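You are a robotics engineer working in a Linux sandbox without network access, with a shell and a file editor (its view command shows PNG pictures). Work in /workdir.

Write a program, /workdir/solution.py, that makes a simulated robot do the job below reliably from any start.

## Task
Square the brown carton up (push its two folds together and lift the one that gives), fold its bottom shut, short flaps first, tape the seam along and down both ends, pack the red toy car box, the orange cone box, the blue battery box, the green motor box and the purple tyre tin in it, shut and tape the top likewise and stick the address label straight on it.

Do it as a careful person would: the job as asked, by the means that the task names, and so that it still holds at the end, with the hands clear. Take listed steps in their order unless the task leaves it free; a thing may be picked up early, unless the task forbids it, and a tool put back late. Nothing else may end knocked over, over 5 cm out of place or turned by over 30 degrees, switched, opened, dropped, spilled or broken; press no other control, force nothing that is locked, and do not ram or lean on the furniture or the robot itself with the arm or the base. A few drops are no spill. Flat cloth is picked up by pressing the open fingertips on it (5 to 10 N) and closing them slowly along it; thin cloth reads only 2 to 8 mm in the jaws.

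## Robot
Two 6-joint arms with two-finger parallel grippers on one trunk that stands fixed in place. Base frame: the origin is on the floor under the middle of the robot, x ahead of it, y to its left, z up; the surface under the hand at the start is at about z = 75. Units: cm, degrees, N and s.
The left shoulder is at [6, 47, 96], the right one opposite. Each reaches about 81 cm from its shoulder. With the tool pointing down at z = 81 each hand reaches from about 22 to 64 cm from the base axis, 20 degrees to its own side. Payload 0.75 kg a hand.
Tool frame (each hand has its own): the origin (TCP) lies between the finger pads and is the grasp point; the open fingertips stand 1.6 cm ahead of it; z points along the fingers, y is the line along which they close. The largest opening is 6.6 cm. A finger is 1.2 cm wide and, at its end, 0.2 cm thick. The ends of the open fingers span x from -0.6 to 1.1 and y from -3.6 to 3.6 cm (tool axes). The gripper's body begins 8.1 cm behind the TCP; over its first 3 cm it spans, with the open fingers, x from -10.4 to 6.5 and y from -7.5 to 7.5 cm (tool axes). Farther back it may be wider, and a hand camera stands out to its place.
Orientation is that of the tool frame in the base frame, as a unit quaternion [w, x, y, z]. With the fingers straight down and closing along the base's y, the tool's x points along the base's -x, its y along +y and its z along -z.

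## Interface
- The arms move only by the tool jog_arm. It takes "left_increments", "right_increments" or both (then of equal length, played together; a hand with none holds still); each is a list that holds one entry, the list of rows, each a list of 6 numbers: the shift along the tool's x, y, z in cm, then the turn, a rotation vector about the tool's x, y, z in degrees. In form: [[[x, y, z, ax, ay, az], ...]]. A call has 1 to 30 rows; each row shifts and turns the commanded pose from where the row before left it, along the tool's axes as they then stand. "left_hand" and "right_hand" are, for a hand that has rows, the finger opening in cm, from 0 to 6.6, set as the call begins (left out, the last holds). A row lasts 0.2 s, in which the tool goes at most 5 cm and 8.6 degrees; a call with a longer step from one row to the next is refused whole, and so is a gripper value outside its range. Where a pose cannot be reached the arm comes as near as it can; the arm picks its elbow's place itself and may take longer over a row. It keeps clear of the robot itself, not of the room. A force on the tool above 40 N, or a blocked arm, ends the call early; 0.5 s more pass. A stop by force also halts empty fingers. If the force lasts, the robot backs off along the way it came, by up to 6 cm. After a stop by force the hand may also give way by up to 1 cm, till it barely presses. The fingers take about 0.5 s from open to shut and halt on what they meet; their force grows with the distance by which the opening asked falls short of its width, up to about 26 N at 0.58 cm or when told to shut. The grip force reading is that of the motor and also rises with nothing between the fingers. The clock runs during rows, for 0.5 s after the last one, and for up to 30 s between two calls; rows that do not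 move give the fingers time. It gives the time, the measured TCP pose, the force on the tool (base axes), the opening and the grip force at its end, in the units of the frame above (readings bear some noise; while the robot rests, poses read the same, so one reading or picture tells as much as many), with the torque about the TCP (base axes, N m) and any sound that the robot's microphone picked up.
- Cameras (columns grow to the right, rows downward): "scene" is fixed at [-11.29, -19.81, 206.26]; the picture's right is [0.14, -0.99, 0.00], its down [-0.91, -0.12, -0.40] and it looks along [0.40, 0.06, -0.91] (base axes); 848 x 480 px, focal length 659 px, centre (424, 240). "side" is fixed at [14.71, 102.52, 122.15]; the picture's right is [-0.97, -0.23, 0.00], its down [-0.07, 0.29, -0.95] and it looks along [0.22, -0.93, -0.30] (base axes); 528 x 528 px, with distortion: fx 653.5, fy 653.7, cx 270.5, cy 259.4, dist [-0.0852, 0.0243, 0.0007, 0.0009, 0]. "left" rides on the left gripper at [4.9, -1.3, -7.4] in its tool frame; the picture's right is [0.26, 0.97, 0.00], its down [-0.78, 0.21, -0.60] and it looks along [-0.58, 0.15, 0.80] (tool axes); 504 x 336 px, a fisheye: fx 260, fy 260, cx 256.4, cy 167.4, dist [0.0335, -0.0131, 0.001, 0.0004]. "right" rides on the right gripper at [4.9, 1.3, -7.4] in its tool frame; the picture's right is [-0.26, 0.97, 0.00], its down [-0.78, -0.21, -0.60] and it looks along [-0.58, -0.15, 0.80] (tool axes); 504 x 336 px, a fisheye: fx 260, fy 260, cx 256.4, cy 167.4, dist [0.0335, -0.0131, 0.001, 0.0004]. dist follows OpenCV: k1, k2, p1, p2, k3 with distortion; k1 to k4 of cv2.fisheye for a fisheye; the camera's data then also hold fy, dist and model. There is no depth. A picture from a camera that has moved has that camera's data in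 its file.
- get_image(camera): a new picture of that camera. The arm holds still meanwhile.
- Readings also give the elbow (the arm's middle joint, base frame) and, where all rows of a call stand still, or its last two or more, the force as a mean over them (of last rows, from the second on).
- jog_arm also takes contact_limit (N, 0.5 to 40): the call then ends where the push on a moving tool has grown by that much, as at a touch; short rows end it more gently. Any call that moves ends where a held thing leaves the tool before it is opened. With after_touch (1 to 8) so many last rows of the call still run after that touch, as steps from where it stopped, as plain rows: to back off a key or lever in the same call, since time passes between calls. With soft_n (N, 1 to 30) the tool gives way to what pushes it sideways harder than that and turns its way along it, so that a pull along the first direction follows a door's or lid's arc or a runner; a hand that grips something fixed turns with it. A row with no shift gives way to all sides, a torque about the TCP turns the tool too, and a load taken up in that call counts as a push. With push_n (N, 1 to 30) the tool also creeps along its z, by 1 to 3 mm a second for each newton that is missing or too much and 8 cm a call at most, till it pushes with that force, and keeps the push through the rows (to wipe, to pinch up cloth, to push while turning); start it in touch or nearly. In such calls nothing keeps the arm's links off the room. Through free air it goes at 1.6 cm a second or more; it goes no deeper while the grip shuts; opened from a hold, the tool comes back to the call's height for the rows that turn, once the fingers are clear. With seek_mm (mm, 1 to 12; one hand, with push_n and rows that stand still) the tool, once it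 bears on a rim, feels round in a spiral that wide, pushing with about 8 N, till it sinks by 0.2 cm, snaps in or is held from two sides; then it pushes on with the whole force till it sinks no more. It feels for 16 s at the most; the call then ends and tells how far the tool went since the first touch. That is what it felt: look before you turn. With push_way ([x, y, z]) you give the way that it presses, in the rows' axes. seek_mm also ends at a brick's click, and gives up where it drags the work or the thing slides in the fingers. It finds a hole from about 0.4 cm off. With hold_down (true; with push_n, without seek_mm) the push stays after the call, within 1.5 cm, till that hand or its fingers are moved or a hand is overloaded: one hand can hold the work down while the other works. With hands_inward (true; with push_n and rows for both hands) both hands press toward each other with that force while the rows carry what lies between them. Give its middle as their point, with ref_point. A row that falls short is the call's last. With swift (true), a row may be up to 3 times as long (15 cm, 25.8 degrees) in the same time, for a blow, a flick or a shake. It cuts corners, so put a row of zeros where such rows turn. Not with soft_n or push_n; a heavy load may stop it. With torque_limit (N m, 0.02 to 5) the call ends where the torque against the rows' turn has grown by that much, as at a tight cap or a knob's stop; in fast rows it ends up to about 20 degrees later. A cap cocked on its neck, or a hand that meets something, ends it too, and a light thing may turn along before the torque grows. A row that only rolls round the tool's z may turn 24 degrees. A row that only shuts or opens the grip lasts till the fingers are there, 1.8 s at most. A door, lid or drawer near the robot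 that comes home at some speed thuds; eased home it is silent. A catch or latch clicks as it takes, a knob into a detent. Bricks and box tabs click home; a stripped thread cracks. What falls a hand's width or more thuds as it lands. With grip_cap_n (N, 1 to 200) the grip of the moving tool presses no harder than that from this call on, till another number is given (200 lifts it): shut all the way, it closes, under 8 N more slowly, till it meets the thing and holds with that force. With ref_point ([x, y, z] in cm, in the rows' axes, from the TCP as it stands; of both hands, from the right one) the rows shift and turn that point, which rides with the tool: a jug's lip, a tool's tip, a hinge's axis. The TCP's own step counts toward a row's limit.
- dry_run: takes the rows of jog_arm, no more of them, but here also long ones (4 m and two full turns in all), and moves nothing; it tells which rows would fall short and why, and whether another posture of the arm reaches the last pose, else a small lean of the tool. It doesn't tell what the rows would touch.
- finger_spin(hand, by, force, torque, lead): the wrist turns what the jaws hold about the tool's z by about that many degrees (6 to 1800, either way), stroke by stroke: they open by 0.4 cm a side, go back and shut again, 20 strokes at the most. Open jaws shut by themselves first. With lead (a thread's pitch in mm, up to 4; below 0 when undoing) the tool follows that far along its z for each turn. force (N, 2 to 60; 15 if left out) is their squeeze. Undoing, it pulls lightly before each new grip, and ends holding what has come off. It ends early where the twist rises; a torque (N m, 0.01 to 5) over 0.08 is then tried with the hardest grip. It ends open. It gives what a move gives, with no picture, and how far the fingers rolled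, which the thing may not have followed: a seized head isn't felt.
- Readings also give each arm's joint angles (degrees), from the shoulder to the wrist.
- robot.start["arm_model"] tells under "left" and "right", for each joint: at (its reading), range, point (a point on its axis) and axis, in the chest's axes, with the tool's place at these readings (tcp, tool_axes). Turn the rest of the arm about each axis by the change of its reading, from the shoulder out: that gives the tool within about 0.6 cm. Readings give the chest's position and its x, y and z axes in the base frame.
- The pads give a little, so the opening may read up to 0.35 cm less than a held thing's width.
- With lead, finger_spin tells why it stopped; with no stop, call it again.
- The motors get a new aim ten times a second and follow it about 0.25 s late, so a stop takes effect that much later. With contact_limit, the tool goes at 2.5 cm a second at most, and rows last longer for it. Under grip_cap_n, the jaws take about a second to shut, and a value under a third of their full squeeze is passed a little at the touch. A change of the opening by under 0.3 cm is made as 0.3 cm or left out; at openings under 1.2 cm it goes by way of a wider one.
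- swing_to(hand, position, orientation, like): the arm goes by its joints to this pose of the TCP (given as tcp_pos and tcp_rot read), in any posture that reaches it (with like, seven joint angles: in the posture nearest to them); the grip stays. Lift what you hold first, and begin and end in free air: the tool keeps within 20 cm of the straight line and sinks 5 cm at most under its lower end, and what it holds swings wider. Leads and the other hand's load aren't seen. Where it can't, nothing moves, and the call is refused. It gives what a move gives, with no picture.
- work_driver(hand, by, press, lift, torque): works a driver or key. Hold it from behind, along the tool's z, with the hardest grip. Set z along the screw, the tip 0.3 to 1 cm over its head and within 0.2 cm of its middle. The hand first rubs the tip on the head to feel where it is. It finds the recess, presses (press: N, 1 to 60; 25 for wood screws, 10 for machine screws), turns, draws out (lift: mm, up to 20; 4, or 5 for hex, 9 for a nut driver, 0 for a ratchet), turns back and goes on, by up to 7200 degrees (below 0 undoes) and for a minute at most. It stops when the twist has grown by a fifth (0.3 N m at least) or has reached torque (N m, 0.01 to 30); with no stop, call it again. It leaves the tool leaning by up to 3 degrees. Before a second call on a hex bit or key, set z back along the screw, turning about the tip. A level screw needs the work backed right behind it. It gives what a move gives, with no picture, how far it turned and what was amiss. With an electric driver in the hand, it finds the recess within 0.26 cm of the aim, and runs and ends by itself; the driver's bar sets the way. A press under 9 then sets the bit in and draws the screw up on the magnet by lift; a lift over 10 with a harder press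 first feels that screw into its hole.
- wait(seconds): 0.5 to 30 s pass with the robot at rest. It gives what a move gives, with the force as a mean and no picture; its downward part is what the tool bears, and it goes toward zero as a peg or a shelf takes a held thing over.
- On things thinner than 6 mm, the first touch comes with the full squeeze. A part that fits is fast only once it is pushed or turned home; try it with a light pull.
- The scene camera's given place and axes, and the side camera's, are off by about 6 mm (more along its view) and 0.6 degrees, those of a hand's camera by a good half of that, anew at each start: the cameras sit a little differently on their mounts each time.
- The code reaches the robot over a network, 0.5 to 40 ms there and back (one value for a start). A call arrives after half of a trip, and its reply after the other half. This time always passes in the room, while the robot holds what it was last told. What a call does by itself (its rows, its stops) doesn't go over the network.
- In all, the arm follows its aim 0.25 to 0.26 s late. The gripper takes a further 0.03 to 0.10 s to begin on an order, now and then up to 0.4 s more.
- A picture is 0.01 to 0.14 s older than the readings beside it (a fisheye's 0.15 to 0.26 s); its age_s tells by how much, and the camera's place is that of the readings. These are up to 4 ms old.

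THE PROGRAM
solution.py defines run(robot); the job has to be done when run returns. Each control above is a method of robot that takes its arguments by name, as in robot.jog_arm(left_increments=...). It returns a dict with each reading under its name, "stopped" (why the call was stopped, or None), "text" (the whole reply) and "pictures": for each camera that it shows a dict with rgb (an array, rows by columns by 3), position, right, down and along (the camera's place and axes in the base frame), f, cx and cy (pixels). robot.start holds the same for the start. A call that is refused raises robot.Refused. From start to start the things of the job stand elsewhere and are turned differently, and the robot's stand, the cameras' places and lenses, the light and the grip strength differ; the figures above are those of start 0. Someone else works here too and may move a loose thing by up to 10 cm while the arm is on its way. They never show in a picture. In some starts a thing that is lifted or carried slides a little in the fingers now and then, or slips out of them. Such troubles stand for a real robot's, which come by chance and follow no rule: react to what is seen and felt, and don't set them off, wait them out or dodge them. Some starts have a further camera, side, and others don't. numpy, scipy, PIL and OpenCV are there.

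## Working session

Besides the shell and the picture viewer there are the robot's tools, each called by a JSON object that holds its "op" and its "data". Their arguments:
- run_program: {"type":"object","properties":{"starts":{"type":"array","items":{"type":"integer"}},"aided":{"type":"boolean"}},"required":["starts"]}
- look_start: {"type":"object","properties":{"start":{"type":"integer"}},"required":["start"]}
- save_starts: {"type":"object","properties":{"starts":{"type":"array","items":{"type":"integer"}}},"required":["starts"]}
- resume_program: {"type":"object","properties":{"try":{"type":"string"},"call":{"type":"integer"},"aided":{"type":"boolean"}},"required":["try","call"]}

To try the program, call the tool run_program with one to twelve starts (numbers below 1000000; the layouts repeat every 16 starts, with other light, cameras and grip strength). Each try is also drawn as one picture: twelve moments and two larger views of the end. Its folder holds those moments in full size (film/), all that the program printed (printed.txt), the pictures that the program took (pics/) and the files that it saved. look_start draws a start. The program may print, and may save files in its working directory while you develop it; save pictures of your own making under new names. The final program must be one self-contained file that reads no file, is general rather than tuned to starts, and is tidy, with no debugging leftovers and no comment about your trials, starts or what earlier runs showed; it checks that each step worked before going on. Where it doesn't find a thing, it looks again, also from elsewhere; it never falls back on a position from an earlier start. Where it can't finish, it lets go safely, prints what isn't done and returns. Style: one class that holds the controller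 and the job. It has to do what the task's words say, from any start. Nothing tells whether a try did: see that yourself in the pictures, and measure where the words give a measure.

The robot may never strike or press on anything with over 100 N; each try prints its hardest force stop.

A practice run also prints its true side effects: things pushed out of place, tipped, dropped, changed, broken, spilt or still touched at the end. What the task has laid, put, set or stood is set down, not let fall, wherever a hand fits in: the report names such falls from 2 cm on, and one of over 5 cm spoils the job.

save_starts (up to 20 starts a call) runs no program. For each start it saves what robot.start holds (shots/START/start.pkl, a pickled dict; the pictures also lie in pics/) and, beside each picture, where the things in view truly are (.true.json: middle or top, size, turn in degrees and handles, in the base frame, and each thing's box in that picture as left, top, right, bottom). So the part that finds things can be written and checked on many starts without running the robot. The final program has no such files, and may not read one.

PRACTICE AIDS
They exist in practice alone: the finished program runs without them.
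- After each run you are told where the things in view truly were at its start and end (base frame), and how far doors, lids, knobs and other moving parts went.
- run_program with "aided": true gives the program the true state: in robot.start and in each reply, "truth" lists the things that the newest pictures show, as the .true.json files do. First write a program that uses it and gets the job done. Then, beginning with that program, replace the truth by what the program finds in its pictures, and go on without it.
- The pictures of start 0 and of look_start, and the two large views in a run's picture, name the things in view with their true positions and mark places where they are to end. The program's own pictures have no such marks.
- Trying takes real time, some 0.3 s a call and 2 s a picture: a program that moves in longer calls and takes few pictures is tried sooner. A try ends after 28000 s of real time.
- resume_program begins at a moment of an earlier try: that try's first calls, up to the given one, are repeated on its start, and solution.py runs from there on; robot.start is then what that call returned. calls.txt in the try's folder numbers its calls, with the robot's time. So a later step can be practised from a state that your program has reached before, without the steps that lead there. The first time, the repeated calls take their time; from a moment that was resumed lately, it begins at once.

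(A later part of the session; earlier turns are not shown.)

```bash
cd /workdir; cat p/40_tape.py p/90_run.py p/95_dev.py
```

```text
    # ------------------------------------------------------------ the tape gun

    def on_gun(self, place, angle=0):
        """The right hand's pose on the handle of the gun at this place, with the gun tipped up on its roller."""
        pivot = vec(11.6, GUN_GRASP[1], 0)
        return within(place, pivot + turn(Y, angle) @ (GUN_GRASP - pivot)), turn(Z, place[2]) @ DOWN

    def aloft(self, direction):
        """The right hand's pose beside the carton in which the gun can be turned round, with its head in this direction."""
        return vec(np.clip(self.place['table'][0] + 19, 40, 50), -49, 102), turn(Z, direction) @ DOWN

    def note_gun(self, roller):
        """Takes the gun to be held, swung down between the pads, with its roller at this point of the tool."""
        axes = DOWN.T @ turn(Y, SWING)
        self.contact['right'] = roller
        self.load['right'] = roller + (np.vstack([block(s.min(0), s.max(0), 3) for s in BULK['tape gun']]) - ROLLER) @ axes.T
        self.weight['right'] = [(roller + axes @ (GUN_MIDDLE - ROLLER), 3.6 * Z)]

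    def find_gun(self):
        target = np.clip(spot(self.place['tape gun'])[0], (42, -52, TABLE), (58, -25, TABLE))
        self.travel(right=self.viewpoint('right', target - 8 * X, pointing(45, 70), 30), right_hand=5)
        require(self.find('tape gun', [self.look('scene'), self.look('right')]), 'the tape gun does not lie where it should')
        return self.place['tape gun']

    def take_gun(self, place):
        """Grips the handle lightly and lifts it, so that the gun swings down between the pads; then grips hard."""
        self.gun_astray = True
        if self.gun_home is None:
            self.gun_home = place
        self.travel(right=shifted(self.on_gun(place), 5 * Z), right_hand=5)
        self.move(right=self.on_gun(place), step=1.5)
        self.grip('right', 0, rows=7, touching=['right'], grip_cap_n=9)
        require(1.7 < self.opening('right') < 2.9, 'the handle is not between the fingers')
        del self.place['tape gun']
        self.held['right'] = 'tape gun', self.return_gun
        self.move(right=[pushing(self.on_gun(place, angle), 2 * Z) for angle in range(5, 41, 5)], step=1)
        self.grip('right', 0, touching=['right'], grip_cap_n=200)
        self.note_gun(DOWN.T @ turn(Y, SWING) @ (ROLLER - GUN_GRASP))
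        self.move(right=shifted(self.on_gun(place, SWING), 5 * Z), step=1)
        self.say('lifted', self.opening('right'))
        self.travel(right=self.aloft(0))

    def return_gun(self):
        """Sets the gun down where it was taken from, its roller first."""
        self.travel(right=self.aloft(0))
        self.move(right=shifted(self.on_gun(self.gun_home, SWING), 6 * Z))
        self.move(right=self.on_gun(self.gun_home, SWING), step=1)
        self.weight['right'], self.load['right'], self.contact['right'] = [], np.zeros((0, 3)), TIP
        laying = [self.on_gun(self.gun_home, angle) for angle in np.linspace(SWING, 0, 8)]
        self.move(right=laying[:-2], step=1, touching=['right'])
        self.go(right=laying[-2:], step=0.7, touching=['right'], contact_limit=22)
        self.say('laid')
        self.grip('right', 5)
        del self.held['right']
        self.place['tape gun'] = self.gun_home
        self.move(right=shifted(self.on_gun(self.gun_home), 8 * Z), step=2)

    def gun_view(self, name):
        """A picture in which neither the other things of the job count, nor what is grey or was amber all along."""
        seen = self.look(name)
        others = [within(self.place[thing], np.vstack(self.looks[thing][1])) for thing in self.place.keys() & LOOKS.keys() - {'tape gun'}]
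        seen['clear'] *= unhidden(seen, others) * (seen['tint'][1] > 0.17) * (self.no_amber if name == 'scene' else True)
        return seen

    def sight_fallen_gun(self):
        """The gun's place, pitch and roll, wherever and whichever way it lies."""
        self.park()
        views = [self.gun_view('scene')]
        for target in ((30, -50), (35, -20), (40, -72), (58, -45), None):
            if (rough := lie_of_gun(views, vec(42, -40, 0), (28, 45))) is not None:
                break
            require(target, 'the tape gun is not to be seen')
            self.travel(right=self.vantage('right', vec(*target, TABLE), Z, 42), right_hand=6.6)
            views = [self.gun_view('right')]
        self.place['tape gun'] = rough[:3]
        for toward in ((-0.5, -0.5, 1), (0.5, 0.2, 1)):
            self.travel(right=self.vantage('right', gun_solids(rough)[1].mean(0), unit(toward), 38), right_hand=6.6)
            views.append(self.gun_view('right'))
        at = lie_of_gun(views, rough, 10)
        self.say('fallen', rough, at, self.gun_lies(), cams=())
        self.keep('fallen', rough if at is None else at, [{k: v for k, v in p.items() if k != 'tint'} for p in views], self.gains, dict(self.robot.truth))
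        require(at is not None, 'the tape gun does not show clearly')
        return np.r_[at[:2], wrapped(at[2:])]

    def hang_and_lay(self, at):
        """Lifts the gun by its butt till it hangs over the free table, and lays it down on its plate."""
        def arc(foot, slide, direction, angles, length, lean, roll):
            return [(foot + min(index / 6, 1) * slide + turn(Z, direction) @ turn(Y, angle) @ vec(-length, 0, 3.2),
                     pointing(direction, 90 - lean * angle, roll)) for index, angle in enumerate(angles)]

        def ease(poses):
            return min(15, *(min(leeway('right', pose), 3 * (pose[0][0] - 20)) for pose in poses))

        middle, axes = gun_pose(at)
        foot = middle + axes @ vec(-16.6, -3, 2.9) - turn(Z, at[2]) @ turn(Y, at[3]) @ vec(-28.2, 0, 2.9)
        slide = (np.clip(foot, (self.place['table'][0] + 10, -55, 0), (50, -36, 0)) - foot) * (1, 1, 0)
        plans = [(max((arc(foot, slide, at[2], np.linspace(at[3], 90, 10), length, lean, roll + 180 * (axes[2, 2] < 0))
                       for lean in (0, 0.45)), key=ease),
                  arc(within(place, (11.6, -3, 0)), 0, place[2], range(90, -1, -10), length, 0.45, roll), place)
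                 for length in (28.2, 24) for roll in (0, 180) for place in self.gun_home + np.outer((0, 30, -30), Z)]
        rise, fall, place = max(plans, key=lambda plan: ease(plan[0] + plan[1]))
        self.travel(right=shifted(rise[0], 9 * Z), right_hand=5.5)
        self.move(right=rise[0], step=1.5)
        self.grip('right', 0, rows=7, touching=['right'], grip_cap_n=14)
        self.say('butt', self.opening('right'))
        require(1.7 < self.opening('right') < 3.6, 'the handle is not between the fingers')
        self.move(right=[pushing(pose, 3 * Z) for pose in rise + [shifted(rise[-1], 3 * Z)]], step=1.5)
        self.say('hanging', self.opening('right'))
        require(self.opening('right') > 1.7, 'the tape gun has slipped')
        turning = self.route('right', shifted(fall[0], 3 * Z))
        line = np.linspace(self.aim['right'][0], turning[-1][0], len(turning))
        self.move(right=[pushing((point, pose[1]), 3 * Z) for point, pose in zip(line, turning)], step=2)
        self.say('turned', self.opening('right'))
        self.move(right=fall, step=1.5, touching=['right'])
        self.grip('right', 5)
        self.move(right=shifted(fall[-1], 8 * Z), step=2)
        self.place['tape gun'] = place

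    def right_gun(self):
        """Sees to it that the gun, which may have fallen, lies on its plate where the hand can take it."""
        for _ in range(5):
            at = self.sight_fallen_gun()
            self.place['tape gun'] = at[:3]
            middle, axes = gun_pose(at)
            handy = all(pose[0][0] > 24 and leeway('right', pose) > 6 for pose in (self.on_gun(at), self.on_gun(at, 55)))
            if abs(axes[2, 1]) > 0.7:       # on its edge: a stroke up the roll's side tips it over
                stroke = [tip_at(middle + side * axes[:, 2] + up * Z, DOWN) for side, up in ((9, 9), (7.5, -1.5), (0, 5.5), (0, 10))]
                self.travel(right=stroke[0], right_hand=0)
                self.move(right=stroke, step=1)
            elif handy and axes[2, 2] > 0.97:
                return
            else:
                self.hang_and_lay(at)
        raise RuntimeError('the tape gun does not lie flat')

    def tidy_gun(self):
        """Makes sure that the gun lies where it was taken from."""
        def at_home():
            place = self.find_gun()
            return apart(place, self.gun_home) < 3 and abs(place[2] - self.gun_home[2]) < 15

        if not at_home():
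            self.take_gun(self.place['tape gun'])
            self.return_gun()
            require(at_home(), 'the tape gun is not back in its place')
        self.gun_astray = False

    # ------------------------------------------------------------ taping

    def rolling(self, along, high, lean, across=0.0, roll=0):
        """The right hand's pose with the gun's roller at this point of the carton, and its handle leaning toward the robot."""
        axes = self.body()[1] @ turn(X, -roll) @ turn(Y, -lean) @ np.column_stack([-Z, X, -Y]) @ turn(Y, -SWING) @ DOWN
        return self.at(along, across, high) - axes @ self.contact['right'], axes

    def hold_down(self, along, across, force):
        """Presses with the left hand on another spot of the upper end."""
        self.move(left=[shifted(self.aim['left'], up * Z) for up in (0, 2)]
                  + [self.holding(along, across, high, push, 33) for high, push in ((2, 0), (0, 0), (0, force))], step=1)

    def roll(self, poses, way, force, outset=0):
        """Rolls tape on through these poses, pressing along a way of the carton."""
        way = self.body()[1] @ way
        poses = [pushing(pose, outset * way) for pose in poses]
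        push = {'push_n': force, 'push_way': (way @ poses[0][1]).tolist(), 'touching': ['right'], 'step': 0.6}
        self.move(right=poses[0], step=0.7, touching=['right'])
        self.move(right=[poses[0]] * 12, **push)
        self.say('pressed', vec(*self.last['left_force']), vec(*self.last['right_force']), self.last['right_torque'][1], self.opening('right'))
        for pose in poses[1:]:
            self.move(right=pose, **push)
            self.say('rolled', vec(*self.last['right_force']), self.last['right_torque'][1], self.opening('right'))
        self.aim['right'] = self.pose('right')
        self.rebase('right')

    def tack(self, aside):
        """Rolls tape over the seam's far part, with other aims if none shows there; gives the aim that laid it.

        The gun leans so that the push and the roller's drag together do not twist it in the jaws.
        """
        for aim in aside + vec(0, -1.3, 1.3):
            self.move(right=[self.rolling(6, TOP + 3.5, 15), self.rolling(5, TOP + 2, 18, aim)])
            self.roll([self.rolling(along, TOP - 0.5, 18, aim) for along in (5, 11.8)], -Z, 3)
            self.move(right=[self.rolling(11.8, TOP + 3, 18, aim), self.rolling(6, TOP + 3.5, 15, -15)], step=1.5)
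            if self.shows_tape(self.look('scene'), (8, 0, 0.7), Z, 3):
                return aim
        return aside

    def tape_seam(self, aside):
        """Now that the far part's tape holds the flaps, the left hand makes way for the rest to be rolled on."""
        self.hold_down(0, 5, 15)
        self.move(right=[self.rolling(6, TOP + 3.5, 15), self.rolling(7, TOP + 2, 2, aside)])
        self.roll([self.rolling(along, TOP - 0.5, 2, aside) for along in (7, -11.6)], -Z, 3)
        self.move(right=self.rolling(-11.6, TOP + 3, 2, aside), step=1)
        self.move(right=self.rolling(8, TOP + 3, 15, -2), step=2)
        self.hold_down(1, 0, 20)

    def tape_far_wall(self, aside):
        """Rolls tape down and up the far wall. The hand reaches ever farther past it, so that the gun gives in the jaws."""
        lean = max(range(0, 21, 4), key=lambda lean: min(leeway('right', self.rolling(WALL + 2, 0, lean)), 15))
        self.move(right=[self.rolling(WALL + 2, TOP + 2, 20), self.rolling(WALL + 2, 0.5, lean, aside)], step=1.5)
        for depth, high in ((1.3, 0.5), (2.4, -4.8), (3.5, 0.5)):
            self.move(right=pushing(self.rolling(WALL - depth, high, lean - 2.5 * depth + 2, aside + 0.15 * depth), -3 * X), step=0.5)
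            self.say('rolled', vec(*self.last['right_force']), self.last['right_torque'][1], self.opening('right'))
        self.move(right=[self.rolling(WALL + 1.5, TOP + 0.5, lean, aside), self.rolling(WALL, TOP + 4, 20, aside)], step=1)

    def tape_near_wall(self, aside):
        """Turns the gun round and rolls tape down the near wall, in two strokes since the gun may sag in the jaws.

        The gun lies nearly level, so that the push does not twist it, and is rolled a little to clear the platform.
        """
        def pose(out, high, across=aside + 0.4):
            return self.rolling(-WALL - out, high, 75, across, 13)

        self.travel(right=self.aloft(-60))
        self.travel(right=self.aloft(130))
        self.travel(right=pose(3, TOP + 4, -8))
        for start, end in ((-0.6, -4.4), (0.8, -1.5)):
            self.move(right=[pose(2.5, 3), pose(2.5, start)], step=1.5)
            self.roll([pose(0, start), pose(0, end)], X, 6.5, 5)
            self.move(right=pose(3, end + 2), step=1.5)
        self.move(right=[pose(4, TOP + 4), pose(3, TOP + 4, -8)], step=1.5)
        self.travel(right=self.aloft(130))

    def tape(self, faces, aside):
        """Tapes these faces while the left hand holds the carton, aiming so far to the left of the seam."""
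        if self.upper == SHUT and SEAM not in faces:
            self.travel(left=self.holding(1, 0, 3, dip=33), left_hand=0)
            self.hold_down(1, 0, 20)
        else:
            self.hold_shut()
        self.take_gun(self.find_gun())
        self.travel(right=self.aloft(-60))
        self.find('carton', [self.look('scene')], 4)
        if faces != [NEAR]:
            way_in = [self.rolling(6, TOP + 3.5, 15, across) for across in (-20, -12, 0)]
            self.travel(right=way_in[0])
            self.move(right=way_in)
            if SEAM in faces:
                aside = self.tack(aside)
                self.tape_seam(aside)
            if FAR in faces:
                self.tape_far_wall(aside)
            self.move(right=way_in[0], step=2)
        if NEAR in faces:
            self.tape_near_wall(aside - 1.1 * (FAR in faces))     # the far wall swings the gun in the jaws
        self.move(left=[self.holding(1, across, high, dip=33) for across, high in ((0, 0), (3, 4), (6, 9))], step=1)
        self.return_gun()

    def shows_tape(self, seen, middle, out, length):
        """Whether the picture shows tape on both sides of the seam's line, over a length of a face about this point."""
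        axes = self.body()[1] @ np.column_stack([np.cross(Y, out), Y, out])
        plane = grid(self.at(*middle), axes, (length / 2, 6.5), 4)
        colours = cv2.blur(sample(seen, plane).astype('float32') * self.gains[seen['name']], (5, 3)) + 2
        redness = np.log(colours[..., 0] / colours[..., 2])
        lanes = np.minimum(redness[18:26].max(0), redness[27:35].max(0)) - np.percentile(np.r_[redness[:10], redness[-10:]], 70)
        self.say('tape', lanes.min(), np.median(lanes), cams=())
        self.keep('tape', sample(seen, grid(self.at(*middle), axes, (length / 2 + 3, 9), 8)), lanes)
        return lanes.min() > 0.2

    def bare_faces(self):
        """Looks at the seam and at both end walls; gives those that lack tape."""
        if self.upper != SHUT:
            return [SEAM, NEAR, FAR]
        bare = [] if self.shows_tape(self.look('scene'), (0, 0, 0.7), Z, 19) else [SEAM]
        self.park('left')
        for end in (FAR, NEAR):
            middle = (11.5 * end, 0, -2.65)
            self.travel(right=self.vantage('right', self.at(*middle), self.body()[1] @ unit((end, -0.5, 0.6 - 0.2 * end)), 26))
            if not self.shows_tape(self.look('right'), middle, end * X, 4.5):
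                bare.append(end)
        return bare

    def seal(self):
        """Tapes the upper end shut, and goes over what is still bare with another aim."""
        for aside in (0.4, 1.0, -0.4, 1.6, None):
            if not (faces := self.bare_faces()):
                return self.tidy_gun()
            require(aside is not None, 'some of the tape is missing')
            self.tape(faces, aside)
            self.find_carton()

    # ------------------------------------------------------------ the job

    def steps(self):
        return [('finding the things', self.get_bearings), ('squaring the carton up', self.open_up),
                ('standing it up', self.stand_up), ('folding its bottom shut', self.fold_shut), ('taping its bottom', self.seal),
                ('turning it over', self.turn_over),
                *[(f'packing the {name}', lambda name=name: self.pack(name)) for name in GOODS],
                ('folding its top shut', self.fold_top), ('taping its top', self.seal), ('sticking the label on', self.stick_label)]

    def open_up(self):
        if self.attitude is None:
            self.square_up()
            self.lock_square()
        require(self.find_carton() > 72, 'its walls do not stand square')

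    def fold_top(self):
        self.find_carton()
        self.fold_shut()

    def withdraw(self):
        """Puts down what the hands still hold, notes where they lost the rest, and draws them back."""
        self.last = self.robot.wait(seconds=1)
        for hand in SIDE:
            point, axes = self.aim[hand] = self.pose(hand)
            self.rebase(hand)
            if hand in self.held and self.opening(hand) < 1:
                self.place[self.held.pop(hand)[0]] = (point + axes @ np.vstack([TIP, self.load[hand]]).mean(0)) * (1, 1, 0)
                self.load[hand], self.weight[hand], self.contact[hand] = np.zeros((0, 3)), [], TIP
        free = [hand for hand in SIDE if hand not in self.held]
        for hand in free:
            point, axes = self.aim[hand]
            self.grip(hand, min(self.opening(hand) + 1.5, 6.6))
            away = point + (6 * Z if axes[2, 2] < -0.75 else 2 * Z - 4 * axes[:, 2]), axes
            if leeway(hand, away) > 6:
                self.move(**{hand: away}, step=1.5)
        for hand in free:
            self.park(hand)
        for _, put_down in list(self.held.values()):
            put_down()
        self.park()

    def recover(self):
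        """After a mishap: frees the hands, and looks at how things now are."""
        self.withdraw()
        if self.gun_astray:
            self.right_gun()
        if self.attitude is not None:
            self.find_carton()

    def attempt(self, what, step):
        """Does a step, beginning anew after each mishap; tells whether it got done."""
        for again in range(TRIES):
            try:
                if again:
                    self.recover()
                step()
                return True
            except Exception as error:
                print(f'While {what}: {error}')
        return False

    def work(self):
        """Does the steps in their order; where one cannot be done, lets go and tells what is left."""
        steps = self.steps()
        while steps and self.attempt(*steps[0]):
            del steps[0]
        if steps:
            self.attempt('letting go', self.withdraw)
            print('Not done:', ', '.join(what for what, _ in steps))
        else:
            print('The parcel is packed, taped and labelled.')


import pickle, glob, os, time
np.set_printoptions(precision=1, suppress=True, linewidth=200)


import builtins, sys, traceback
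def print(*a, **k):
    if 'MOCK' in globals(): return builtins.print(*a, **k)
    with open('log.txt', 'a') as f:
        builtins.print(*a, file=f)
        if str(a[0]).startswith('While'): builtins.print('   AT', type(sys.exc_info()[1]).__name__, *[f'{t.name}:{t.lineno}' for t in traceback.extract_tb(sys.exc_info()[2])[1:]], file=f)
    if not str(a[0]).startswith((' #', '==', '   ')) or 'LOUD' in globals(): builtins.print(*a)


class Counter:
    def __init__(s, robot): s.r = robot; s.n = 0; s.start = robot.start; s.Refused = getattr(robot, 'Refused', Exception); s.truth = {}
    def __getattr__(s, k):
        def f(**a):
            out = getattr(s.r, k)(**a); s.n += 1
            if k == 'get_image': s.truth.update({t['name']: dict(t, n=s.n) for t in out.get('truth', [])})
            elif out.get('stopped') and 'contact_limit' not in a: print('   STOP', s.n, out['stopped'][:60])
            if out.get('sound'): print('   SOUND', s.n, out['sound'])
            return out
        return f


class Dev(Packer):
    def told(s, since=0):
        T = {n: t for n, t in s.robot.truth.items() if t['n'] > since}; c = T.get('brown carton')
        return (f"C{c['centre']} {c.get('yaw')} t{c.get('tilt')} " if c else '') + ' '.join(sorted(f"{n.split()[2][0]}{n.split()[3][0]}={t['now']:.0f}" for n, t in T.items() if n.startswith('brown') and 'now' in t and abs(t['now']) > 1 and n[13:] not in ('back wall',)))
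    def label_truth(s):
        if 'MOCK' in globals() or VERBOSE < 2: return ''
        s.look('scene'); t = s.robot.truth.get('address label'); return f"{t['centre']} {t.get('yaw')} t{t.get('tilt')} {t.get('foot_top_z')}" if t else ''
    def gun_lies(s):
        t = s.robot.truth.get('red tape gun'); return f"G{t['centre']} {t.get('yaw')} t{t.get('tilt')} h{t.get('handles')}" if t else ''
    def gun_truth(s, n):
        t = s.robot.truth.get('red tape gun')
        if 'tape gun' in s.place or not t or t['n'] <= n or 'handles' not in t: return ''
        p, R = s.pose('right'); c = vec(*t['handles'][0]); w = vec(*t['centre']) - c; a = unit(np.cross(w, R[:, 1])); h = turn(a, -11.3) @ unit(w); b = np.cross(a, h)
        P = c + 23.3 * h - 2.7 * b; m, K = s.body(); ht = R.T @ h
        return f"roller{(P - m) @ K - RIM * Z} lean {np.degrees(np.arcsin(h @ K[:, :2]))} swing {heading((-ht[0], ht[2])):.1f} off{R.T @ (P - p) - s.contact['right']}"
    def say(s, *a, cams=('scene',)):
        if 'MOCK' in globals() or not VERBOSE: return
        n = s.robot.n
        if VERBOSE < 2 and a[0] not in ('pressed', 'left 85', 'closed'): cams = ()
        for c in cams: s.log.append(('say', a[0], {k: v for k, v in s.look(c).items() if k != 'tint'}, {h: s.pose(h) for h in SIDE}, s.gains, dict(s.robot.truth)))
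        print(f' #{n}', *[np.round(v, 2) if isinstance(v, (float, np.ndarray)) else {k: round(float(w), 2) for k, w in v.items()} if isinstance(v, dict) else v for v in a], *[f"{h[0]}{s.lag(h)}" for h in SIDE], s.told(n), s.gun_truth(n))
    def keep(s, *a):
        if 'MOCK' not in globals(): s.log.append((*a, {}))
    def find(s, name, views, *a, **k):
        if 'MOCK' in globals(): return True
        before = s.place[name]; r = Packer.find(s, name, views, *a, **k)
        if s.index and (name not in GOODS or len(a) or len(views) > 1 or apart(before, s.place[name]) > 1):
            s.log.append((name, s.place[name], s.looks[name], [{k: v for k, v in p.items() if k != 'tint'} for p in views], s.gains, dict(s.robot.truth)))
            print(f' #{s.robot.n} found' if r else f' #{s.robot.n} NOT FOUND', name, s.place[name], f'{apart(before, s.place[name]):.1f}', s.told(s.robot.n - 6) if name == 'carton' else '')
        return r


def saved_state(start):
    best = []
    for folder in sorted(glob.glob('/workdir/runs/*/calls.txt'))[-40:]:
        times = {int(l.split()[0]): float(l.split()[1]) for l in open(folder) if l[0].isdigit()}
        for path in glob.glob(folder[:-9] + 'state_*.pkl'):
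            n = int(path.split('_')[-1][:-4])
            if abs(times.get(n, -9) - start['t']) < 0.3:
                st = pickle.load(open(path, 'rb'))
                best.append((abs(times[n] - start['t']) + sum(np.linalg.norm(forward(h, np.delete(start[h + '_joint angles'], 2) + st['offset'][h])[0] - st['aim'][h][0]) for h in SIDE), path, n))
    return min(best)[1:]


def run(robot):
    resumed = 'MOCK' not in globals() and ('arm_model' not in robot.start or robot.start.get('t', 1) > 0)
    d = Dev.__new__(Dev) if resumed else Dev(Counter(robot)); d.log = []; first = 0
    if not resumed and 'FORCE' in globals(): FORCE(d)
    if 'MOCK' in globals(): robot.prepare(d); first = 1
    elif resumed:
        d.robot = Counter(robot); path, n = globals().get('STATE') or saved_state(robot.start); print('from', path[14:]); state = pickle.load(open(path, 'rb')); d.former = None; d.gun_astray = d.jammed = False; d.no_amber = True; d.__dict__.update(state); d.robot.n = n; d.last = d.robot.wait(seconds=0.5)
        first = globals().get('STEP', state['index'] + 1)
        if 'PATCH' in globals(): PATCH(d)
    try:
        for d.index, (what, step) in list(enumerate(d.steps()))[first:globals().get('LAST')]:
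            if 'MOCK' in globals(): robot.stage = f'{d.index} {what[-14:]}'; step(); continue
            if not d.attempt(what, step): print('FAIL', what, d.robot.n); break
            pickle.dump({k: v for k, v in d.__dict__.items() if k not in ('robot', 'log', 'last')}, open(f'state_{d.robot.n}.pkl', 'wb')); print(f'== {d.index} {what} #{d.robot.n} t={d.last["t"]:.0f}')
        else: 'MOCK' in globals() or print('ALL DONE')
    except RuntimeError as e: print('FAIL', what, d.robot.n, e)
    finally:
        if 'MOCK' not in globals(): pickle.dump(d.log, open('finds.pkl', 'wb'))
```

```bash
cd /workdir; cat p/10_see.py p/25_cal.py
```

```text
def cast(camera, points, origin, normal=Z):
    """Where the camera's rays through the points meet a plane whose normal points toward it."""
    rays = points - camera['position']
    return camera['position'] + rays * (((origin - camera['position']) @ normal) / np.minimum(rays @ normal, -0.5))[..., None]


# ---------------------------------------------------------------- colours and outlines

WOOD = vec(1.116, 1, 0.719)                             # the table's colour, which serves as a white balance
COLOURS = {'red': (0, 18, 0.42, 9), 'orange': (40, 19, 0.55, 9), 'blue': (-108, 25, 0.35, 9),
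           'green': (145, 35, 0.3, 9), 'purple': (-62, 25, 0.35, 9), 'brown': (46, 13, 0.2, 0.7),
           'amber': (21, 38, 0.55, 9),
           'grey': (-127, 45, 0.07, 0.3), 'yellow': (75, 22, 0.17, 0.7)}    # hue, its leeway, least and most chroma


def balance(views):
    """What a camera's colours must be multiplied by, going by the bare wood in its pictures."""
    plane = grid(vec(48, -5, TABLE), np.eye(3), (20, 60), 1)
    logs = np.log(np.vstack([sample(seen, plane, cv2.blur(seen['rgb'], (3, 3))).reshape(-1, 3) for seen in views]) + 0.5)
    ratios = logs[logs[:, 1] > 3.7] - logs[logs[:, 1] > 3.7, 1:2]
    ratios = ratios[(np.abs(ratios - np.log(WOOD)) < (0.25, 1, 0.2)).all(1)]
    wood = np.percentile(ratios, 20, axis=0)
    for _ in range(8):
        wood = np.median(ratios[np.abs(ratios[:, 0] - wood[0]) < 0.04], axis=0)
    return WOOD / np.exp(wood)


def tint(rgb, gains):
    """Hue, chroma and the brightness beside that of wood and card; glare changes neither of the first two."""
    red, green, blue = cv2.split(cv2.GaussianBlur((rgb * gains).astype('float32'), (0, 0), 0.7))
    hue, chroma = heading((red - green, green - blue)), np.hypot(red - green, green - blue)
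    light = (red + green + blue) / 3 + 2
    level = np.percentile(np.append(light[(np.abs(hue - 60) < 22) & (chroma > 0.2 * light) & (light > 30)], 90), 65)
    return hue, chroma / np.minimum(light, level), light / level


def likeness(seen, colour):
    """From 1 for the colour down to -1 for another; greys, as of the robot or of print, hardly count."""
    hue, chroma, light = seen['tint']
    if colour == 'white':
        depth = np.minimum((light - 1.2) / 0.35, (0.2 - chroma / light) / 0.06)
    else:
        middle, slack, least, most = COLOURS[colour]
        depth = np.minimum((slack - np.abs(wrapped(hue - middle))) / 6,
                           np.minimum(chroma - least, most - chroma) / (0.25 * least))
    if colour == 'orange':      # card in deep shade is as vivid, but yellower
        depth = np.minimum(depth, (np.interp(light, (0.5, 0.85), (34, 65)) - hue) / 6)
    other = np.interp(chroma / np.maximum(light, 1) ** 2, (0.15, 0.25), (0.25, 1))
    return ((np.clip(0.5 + depth / 2, 0, 1) * (1 + other) - other) * seen['clear']).astype('float32')


def unhidden(seen, solids):
    """1 for the pixels that none of the convex solids covers, else 0."""
    mask = np.ones(seen['rgb'].shape[:2], 'uint8')
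    for points in solids:
        cv2.fillConvexPoly(mask, cv2.convexHull(np.round(pixel(seen, points)).astype('int32')), 0)
    return mask


def corners(low, high):
    return block(low, high, 1000)


def slab(length, width, low, high):
    return corners((-length / 2, -width / 2, low), (length / 2, width / 2, high))


def drum(radius, low, high):
    return np.array([(radius * cos(a), radius * sin(a), z) for a in range(0, 360, 20) for z in (low, high)])


def spot(place):
    """The pose on the table that a place, which is x, y and a heading, stands for."""
    return vec(place[0], place[1], TABLE), turn(Z, place[2])


def within(place, points):
    """Points given in the axes of a place, in the base's."""
    middle, axes = spot(place)
    return middle + np.asarray(points, float) @ axes.T


def outline(camera, solids, plane):
    """How much of each cell of a grid the convex solids cover, as the camera sees them."""
    mask, cell = np.zeros(plane.shape[:2], 'uint8'), np.array([plane[0, 1], plane[1, 0]]) - plane[0, 0]
    normal = unit(np.cross(*cell))
    for points in solids:
        flat = (cast(camera, points, plane[0, 0], normal) - plane[0, 0]) @ cell.T / (cell[0] @ cell[0])
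        cv2.fillConvexPoly(mask, cv2.convexHull(np.round(flat * 16).astype('int32')), 255, cv2.LINE_AA, 4)
    return mask.astype('float32') / 255


def rim(mask, width):
    return cv2.dilate(mask, np.ones((2 * width + 1,) * 2, 'uint8')) - mask


def search(seen, colour, solids, middle, reach, headings, scale=3):
    """The place within reach of the middle where the solids best cover a patch of the colour."""
    points = np.vstack(solids)
    height, radius = TABLE + points[:, 2].mean(), np.ceil(np.linalg.norm(np.ptp(points, axis=0)) * 0.7 + 2)
    middle, reach = vec(*middle[:2], height), np.broadcast_to(reach, 2)
    weights = sample(seen, grid(middle, np.eye(3), reach + radius, scale), likeness(seen, colour))
    plane, best = grid(middle, np.eye(3), (radius, radius), scale), []
    for angle in headings:
        mask = outline(seen, [within((*middle[:2], angle), points) for points in solids], plane)
        _, score, _, at = cv2.minMaxLoc(cv2.matchTemplate(weights, mask - 0.7 * rim(mask, scale), cv2.TM_CCORR))
        best.append((score, *(middle[:2] + vec(*at) / scale - reach), angle))
    return vec(*max(best)[1:])


def facing(seen, colour, solids, scale=6):
    """A grid about the solids that faces the camera, and what each cell adds to a score in square cm of the colour."""
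    points = np.vstack(solids)
    middle = (points.min(0) + points.max(0)) / 2
    axes = frame(seen['position'] - middle, seen['axes'][:, 1])
    flat = (cast(seen, points, middle, axes[:, 2]) - middle) @ axes
    plane = grid(middle, axes, np.minimum(np.abs(flat).max(0)[:2] + 4, 45), scale)
    return plane, sample(seen, plane, likeness(seen, colour)) / scale ** 2


def agreement(views, colour, solids):
    """The score of the solids' outline in all views, and the share of it that shows the colour in the best view."""
    score = share = 0
    for seen in views:
        plane, weights = facing(seen, colour, solids)
        mask = outline(seen, solids, plane)
        score += np.vdot(mask, weights)
        share = max(share, np.vdot(mask, weights > 0) / (max(np.vdot(mask, weights != 0), mask.sum() / 2) + 1))
    return score, share


def fit(views, colour, model, guess, steps):
    """Adjusts the figures that shape and place a model's solids till they cover the colour; gives them and the agreement."""
    layers = [(seen, *facing(seen, colour, model(guess))) for seen in views]

    def cost(change):
        solids = model(guess + change * steps)
        return 0.02 * change @ change - sum(np.vdot(outline(seen, solids, plane), weights) for seen, plane, weights in layers)

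    change = np.zeros(len(guess))
    for size in (1, -0.5, 0.25):
        simplex = change + size * np.vstack([0 * change, np.eye(len(change))])
        change = minimize(cost, change, method='Nelder-Mead',
                          options={'initial_simplex': simplex, 'xatol': 0.03, 'fatol': 1}).x
    return guess + change * steps, *agreement(views, colour, model(guess + change * steps))


def match(views, looks, around, reach, turned):
    """Like fit, for the place of a thing with these looks that is within reach of a place and turned by so much at most."""
    colour, solids = looks
    headings = around[2] + np.linspace(-turned, turned, 2 * round(turned / 7) + 1)
    return max((fit(views, colour, lambda at: [within(at, points) for points in solids],
                    search(seen, colour, solids, around, reach, headings), vec(0.5, 0.5, 4)) for seen in views),
               key=lambda result: result[1])


def apart(a, b):
    return np.linalg.norm(a[:2] - b[:2])


# ---------------------------------------------------------------- the things

GOODS = {'red box': (8.5, 4.0, 3.6), 'orange box': (7.0, 4.2, 3.2), 'blue box': (6.0, 3.1, 3.6),
         'green box': (5.0, 3.6, 3.0), 'purple tin': (4.9, 4.9, 3.6)}
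SLOTS = {'red box': (5.7, 2.4), 'orange box': (-5.7, 3.15), 'blue box': (0, 3.6),        # along the seam and across it
         'green box': (-5.6, -3.9), 'purple tin': (0.2, -4.0)}
LOOKS = {'carton': ('brown', [slab(25.4, 37.2, 0.2, 0.8)]),      # colour, and the solids that have it
         'tray': ('grey', [slab(23, 24, 0.2, 1.1)]),
         'label': ('white', [slab(11.4, 7.6, 7.48, 7.52)]),
         'tape gun': ('red', [drum(3.7, 5.3, 5.4), corners((-19.3, -4.0, 1.8), (-6.1, -2.0, 4.0))]),
         **{name: (name.split()[0], [drum(length / 2, 0.2, 0.2 + height) if length == width
                                     else slab(length, width, 0.2, 0.2 + height)])
            for name, (length, width, height) in GOODS.items()}}
BULK = {'platform': [corners((-42, -62, 0), (17.5, 62, 8.3))],   # solids to keep clear of, if not those above
        'table': [corners((42, -70, 0), (90, 70, 12)), corners((49, -70, 0), (90, 70, 27)), corners((29, 28, 0), (90, 70, 15))],
        'label': [slab(11.4, 7.6, 0, 7.6), slab(12, 12, 0, 7.6) + 2.6 * X],
        'tape gun': [slab(10.8, 6, 0, 5.5), slab(6, 10.8, 0, 5.5), slab(8.8, 8.8, 0, 5.5),
                     corners((-19.5, -4.2, 0), (0, -1.8, 4.2)), corners((-8.5, -4, 0), (0, 1.5, 1)),
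                     corners((0, -7.2, 0), (11.8, 0, 5.5))]}
MARKS = {'carton': [((x, y, z), (2, 2)) for x in (-12.5, 12.5) for y, z in ((18.4, 0.7), (-18.4, 0.9), (3.6, 1))]
                   + [((x, 3.6, 1.1), (2.3, 2)) for x in (-5, 5)],      # level patches to recognise, and half sizes
         'tray': [((x, y, 0.9), (2, 2)) for x in (-11, 11) for y in (-11.5, 11.5)],
         'label': [((x, 0, 7.5), (2.5, 3.4)) for x in (-3, 3)],
         'tape gun': [((0, 0, 5.4), (4, 4))],
         **{name: [((0, 0, 0.4 + height), vec(length, width) * (0.35 if length == width else 0.45))]
            for name, (length, width, height) in GOODS.items()}}

GUN_GRASP, GUN_MIDDLE, ROLLER = vec(-8.4, -3, 2.3), vec(0, -1, 2.9), vec(10.5, -5.7, 2.9)      # in the gun's axes
SWING = 37.0                                            # how far it swings down in the hand, till its butt meets the camera
GUN = [drum(5.3, 0.5, 5.3), LOOKS['tape gun'][1][1],                                         # roll, handle and tape
       np.array([(x, y, z) for x, y in ((5, 1.3), (9.4, -6.6), (9.8, -6.8)) for z in (0.5, 5.3)])]

UPRIGHT = np.eye(3)                                     # the carton's own x runs along its seam, z to its upper end
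LYING = np.column_stack([Y, -Z, -X])
OPEN, AJAR, SHUT = (0, 0, 0, 0), (90, 90, 40, 40), (90, 90, 90, 90)      # of an end's far, near, left and right flap
SEAM, NEAR, FAR = 0, -1, 1                              # the faces that the tape runs over
WALL, TOP = 12.6, 1.9                                   # where the roller's axis lies on them
RIM = 4.65                                              # from the carton's middle to its short flaps' hinges


def panels(axes, upper, lower, square=90):
    """The walls and flaps of the carton with these axes, about its middle."""
    sheets = []
    for index, (out, apart, half, high) in enumerate(((X, 11.3, 7.5, RIM), (-X, 11.3, 7.5, RIM),
                                                      (Y, 7.8, 11, 5.1), (-Y, 7.8, 11, 5.1))):
        hinges = [out * apart + np.outer((-half, half), np.cross(Z, out)) + end * high * Z for end in (1, -1)]
        sheets.append(np.vstack(hinges))
        for hinge, end, angle in zip(hinges, (1, -1), (upper[index], lower[index])):
            sheets.append(np.vstack([hinge, hinge + 7.65 * (end * Z * cos(angle) - out * sin(angle))]))
    shear = np.column_stack([X, vec(cos(square), sin(square), 0), Z])
    return np.array(sheets) @ (axes @ shear).T


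def resting(solids):
    return [points - np.vstack(solids)[:, 2].min() * Z for points in solids]


def gun_pose(at):
    """The pose of the gun that rests on the table at a place, pitched and rolled by two more angles."""
    axes = turn(Z, at[2]) @ turn(Y, at[3]) @ turn(X, at[4])
    return vec(at[0], at[1], TABLE - (np.vstack(BULK['tape gun']) @ axes[2]).min()), axes


def gun_solids(at):
    middle, axes = gun_pose(at)
    return [middle + points @ axes.T for points in GUN]


def lie_of_gun(views, around, reach):
    """The place, pitch and roll of the gun that lies within reach of a place, or None if its red handle does not show there."""
    starts = [np.r_[match(views, ('amber', [points - TABLE * Z for points in gun_solids((0, 0, 0, *lie))]), around, reach, 175)[0], lie]
              for lie in ((0, 0), (30, 0), (0, 180), (30, 180), (-5, 90), (-20, -90), (20, -90))]
    at = max((fit(views, 'amber', gun_solids, start, vec(0.7, 0.7, 4, 5, 8)) for start in starts), key=lambda result: result[1])[0]
    return at if agreement(views, 'red', gun_solids(at)[1:2])[1] > 0.45 else None


def recognise(reference, seen, middle, axes, half, reach, scale=5):
    """The pixel at which a level patch of the reference picture shows in another picture, or None."""
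    distance = np.linalg.norm(middle - seen['position'])
    if distance > 65 or not np.all(np.abs(pixel(seen, middle) / (seen['cx'], seen['cy']) - 1) < 1):
        return None
    pattern = sample(reference, grid(middle, axes, half, scale))
    scores = cv2.matchTemplate(sample(seen, grid(middle, axes, np.add(half, reach), scale)),
                               cv2.GaussianBlur(pattern, (0, 0), distance / 100), cv2.TM_CCOEFF_NORMED)
    _, best, _, (column, row) = cv2.minMaxLoc(scores)
    if best < 0.72 or not (0 < row < scores.shape[0] - 1 and 0 < column < scores.shape[1] - 1):
        return None
    at = [index + (a - c) / (2 * (a - 2 * b + c) - 1e-6)
          for index, (a, b, c) in ((column, scores[row, column - 1:column + 2]), (row, scores[row - 1:row + 2, column]))]
    return pixel(seen, middle + axes[:, :2] @ (at - (vec(*scores.shape[::-1]) - 1) / 2) / scale)
    # ------------------------------------------------------------ finding things

    def find(self, name, views, reach=12, turned=20):
        """Looks for a thing around its place in these pictures; tells whether it shows there."""
        place, _, share = match(views, self.looks[name], self.place[name], reach, turned)
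        shows = share > (0.35 if name in GOODS else 0.5)
        if shows:
            self.place[name] = place
        return shows

    def seek(self, name, views, reach=12, turned=20):
        """Finds a thing in these pictures, or else farther off and from elsewhere; gives the pictures that showed it."""
        for toward in ((0, 0, 1), (-1, 0, 1), (0, 1, 1), (0, -1, 1), None):
            if self.find(name, views, reach, turned):
                return views
            require(toward, f'the {name} is not to be seen')
            hand, reach, turned = 'left' if self.place[name][1] > -5 else 'right', np.maximum(reach, 20), max(turned, 45)
            self.park()
            views = [self.look('scene')]
            self.travel(**{hand: self.vantage(hand, spot(self.place[name])[0], unit(toward), 45), hand + '_hand': 6.6})
            views.append(self.look(hand))

    def confirm(self, name):
        """Makes sure from above that a thing has not been moved since it was found."""
        views, before = [self.look('scene')], self.place[name]
        colour, solids = self.looks[name]
        place, score, _ = match(views, self.looks[name], before, 12, 14)
        gain = score - agreement(views, colour, [within(before, points) for points in solids])[0]
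        self.say('confirm', apart(place, before), gain, cams=())
        if apart(place, before) > 1.5 and gain > 20 + 10 * apart(place, before):
            self.place[name] = place
            raise RuntimeError(f'the {name} has been moved')

    def take_stock(self, overview):
        """Finds the table's edge and the things of the job."""
        plane = grid(vec(35, -5, TABLE), np.eye(3), (22, 55), 4)
        wood = np.percentile(sample(overview, plane, likeness(overview, 'yellow')), 75, axis=0)
        self.place['table'] = vec(plane[0, np.argmin(np.cumsum(wood - 0.3)), 0], 0, 0)
        for name, middle, reach, turned in (('carton', (45, -15), (20, 30), 45), ('purple tin', (42, 10), (24, 35), 0),
                                            ('label', (55, 5), (22, 35), 40), ('tape gun', (48, -48), (20, 22), 50)):
            self.place[name] = vec(*middle, 0)
            self.seek(name, [overview], reach, turned)
        for name in GOODS:
            self.place[name] = self.place['purple tin']
            self.seek(name, [overview], 22, 90)
        self.place['tray'] = np.mean([self.place[name] for name in GOODS], axis=0) * (1, 1, 0)
        self.seek('tray', [overview], 8, 90)

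    def get_bearings(self):
        """Finds the things, and learns where the hands and the cameras truly are."""
        for _ in range(3):
            self.park()
            self.gains['scene'] = balance([self.look('scene')])
            overview, views = self.look('scene'), []
            self.take_stock(overview)
            amber = cv2.dilate((likeness(overview, 'amber') > 0).astype('uint8'), np.ones((7, 7)))
            self.no_amber = amber * unhidden(overview, [within(self.place['tape gun'], slab(44, 14, 0, 6))]) == 0
            for hand, share, tilts in (
                    ('left', 0.3, ((0, 40, -120), (-60, 60, 0), (-120, 40, -120), (30, 40, 120), (-90, 40, 120), (0, 60, -60))),
                    ('right', 0.7, ((60, 60, 0), (90, 60, -60), (0, 45, 120), (-30, 60, -120), (120, 40, 120), (90, 40, -120)))):
                target = spot((1 - share) * self.place['tray'] + share * self.place['carton'])[0]
                for tilt in tilts:
                    pose = self.viewpoint(hand, target, pointing(*tilt), 34)
                    if leeway(hand, pose) > 4 and self.deficit(hand, pose) < 0:
                        self.travel(**{hand: pose})
                        views.append(self.look(hand))
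                self.gains[hand] = balance([seen for seen in views if seen['name'] == hand])
                self.park(hand)
            if self.calibrate(overview, views):
                return self.take_stock(self.look('scene'))
        raise RuntimeError('the cameras do not agree')

    def calibrate(self, overview, views):
        """Finds the errors of joints and cameras that make the views agree with the overview; tells whether they do."""
        spreads = np.r_[[1.2, 0.6, 0.8, 2.5, 1.6, 0.8] * 2, [0.5, 0.5, 0.8, 0.5, 0.5, 0.5], [0.3] * 12]
        marks = [(pixel(overview, within(self.place[name], point)), within(self.place[name], point), name, half)
                 for name in MARKS for point, half in MARKS[name]]
        first = np.array([mark[1] for mark in marks])

        def arranged(errors):
            parts = (errors * spreads).reshape(5, 6)
            offset, camera_error = dict(zip(SIDE, parts)), dict(zip(('scene', *SIDE), parts[2:]))
            scene, *hands = [self.placed(seen, offset, camera_error) for seen in (overview, *views)]
            rays = (first - overview['position']) @ overview['axes'] @ scene['axes'].T
            return offset, camera_error, scene, hands, cast(scene, scene['position'] + rays, first)

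        def misses(errors):
            *_, hands, points = arranged(errors)
            return np.vstack([pixel(seen, points[list(found)]) - np.reshape(list(found.values()), (-1, 2))
                              for seen, found in zip(hands, sightings)])

        def residuals(errors):
            miss = misses(errors) / tolerance
            square = (miss ** 2).sum(1, keepdims=True) + 1e-9
            return np.append(2 * miss * np.sqrt(np.log1p(square) / square), errors)

        errors = np.zeros(len(spreads))
        for reach, tolerances in ((6, (12, 4)), (2, (2,)), (1, (1.5,))):
            _, _, scene, hands, points = arranged(errors)
            sightings = [{index: at for index, (point, (_, _, name, half)) in enumerate(zip(points, marks))
                          if (at := recognise(scene, seen, point, turn(Z, self.place[name][2]), half, reach)) is not None}
                         for seen in hands]
            for tolerance in tolerances:
                errors = least_squares(residuals, errors, ftol=1e-4).x
        self.offset, self.camera_error = arranged(errors)[:2]
        for hand in SIDE:
            self.aim[hand] = self.pose(hand)
        owners = np.repeat([seen['name'] for seen in views], [len(found) for found in sightings])
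        good = np.linalg.norm(misses(errors), axis=1) < 2
        return all(good[owners == hand].sum() >= max(12, 0.6 * (owners == hand).sum()) for hand in SIDE)
```

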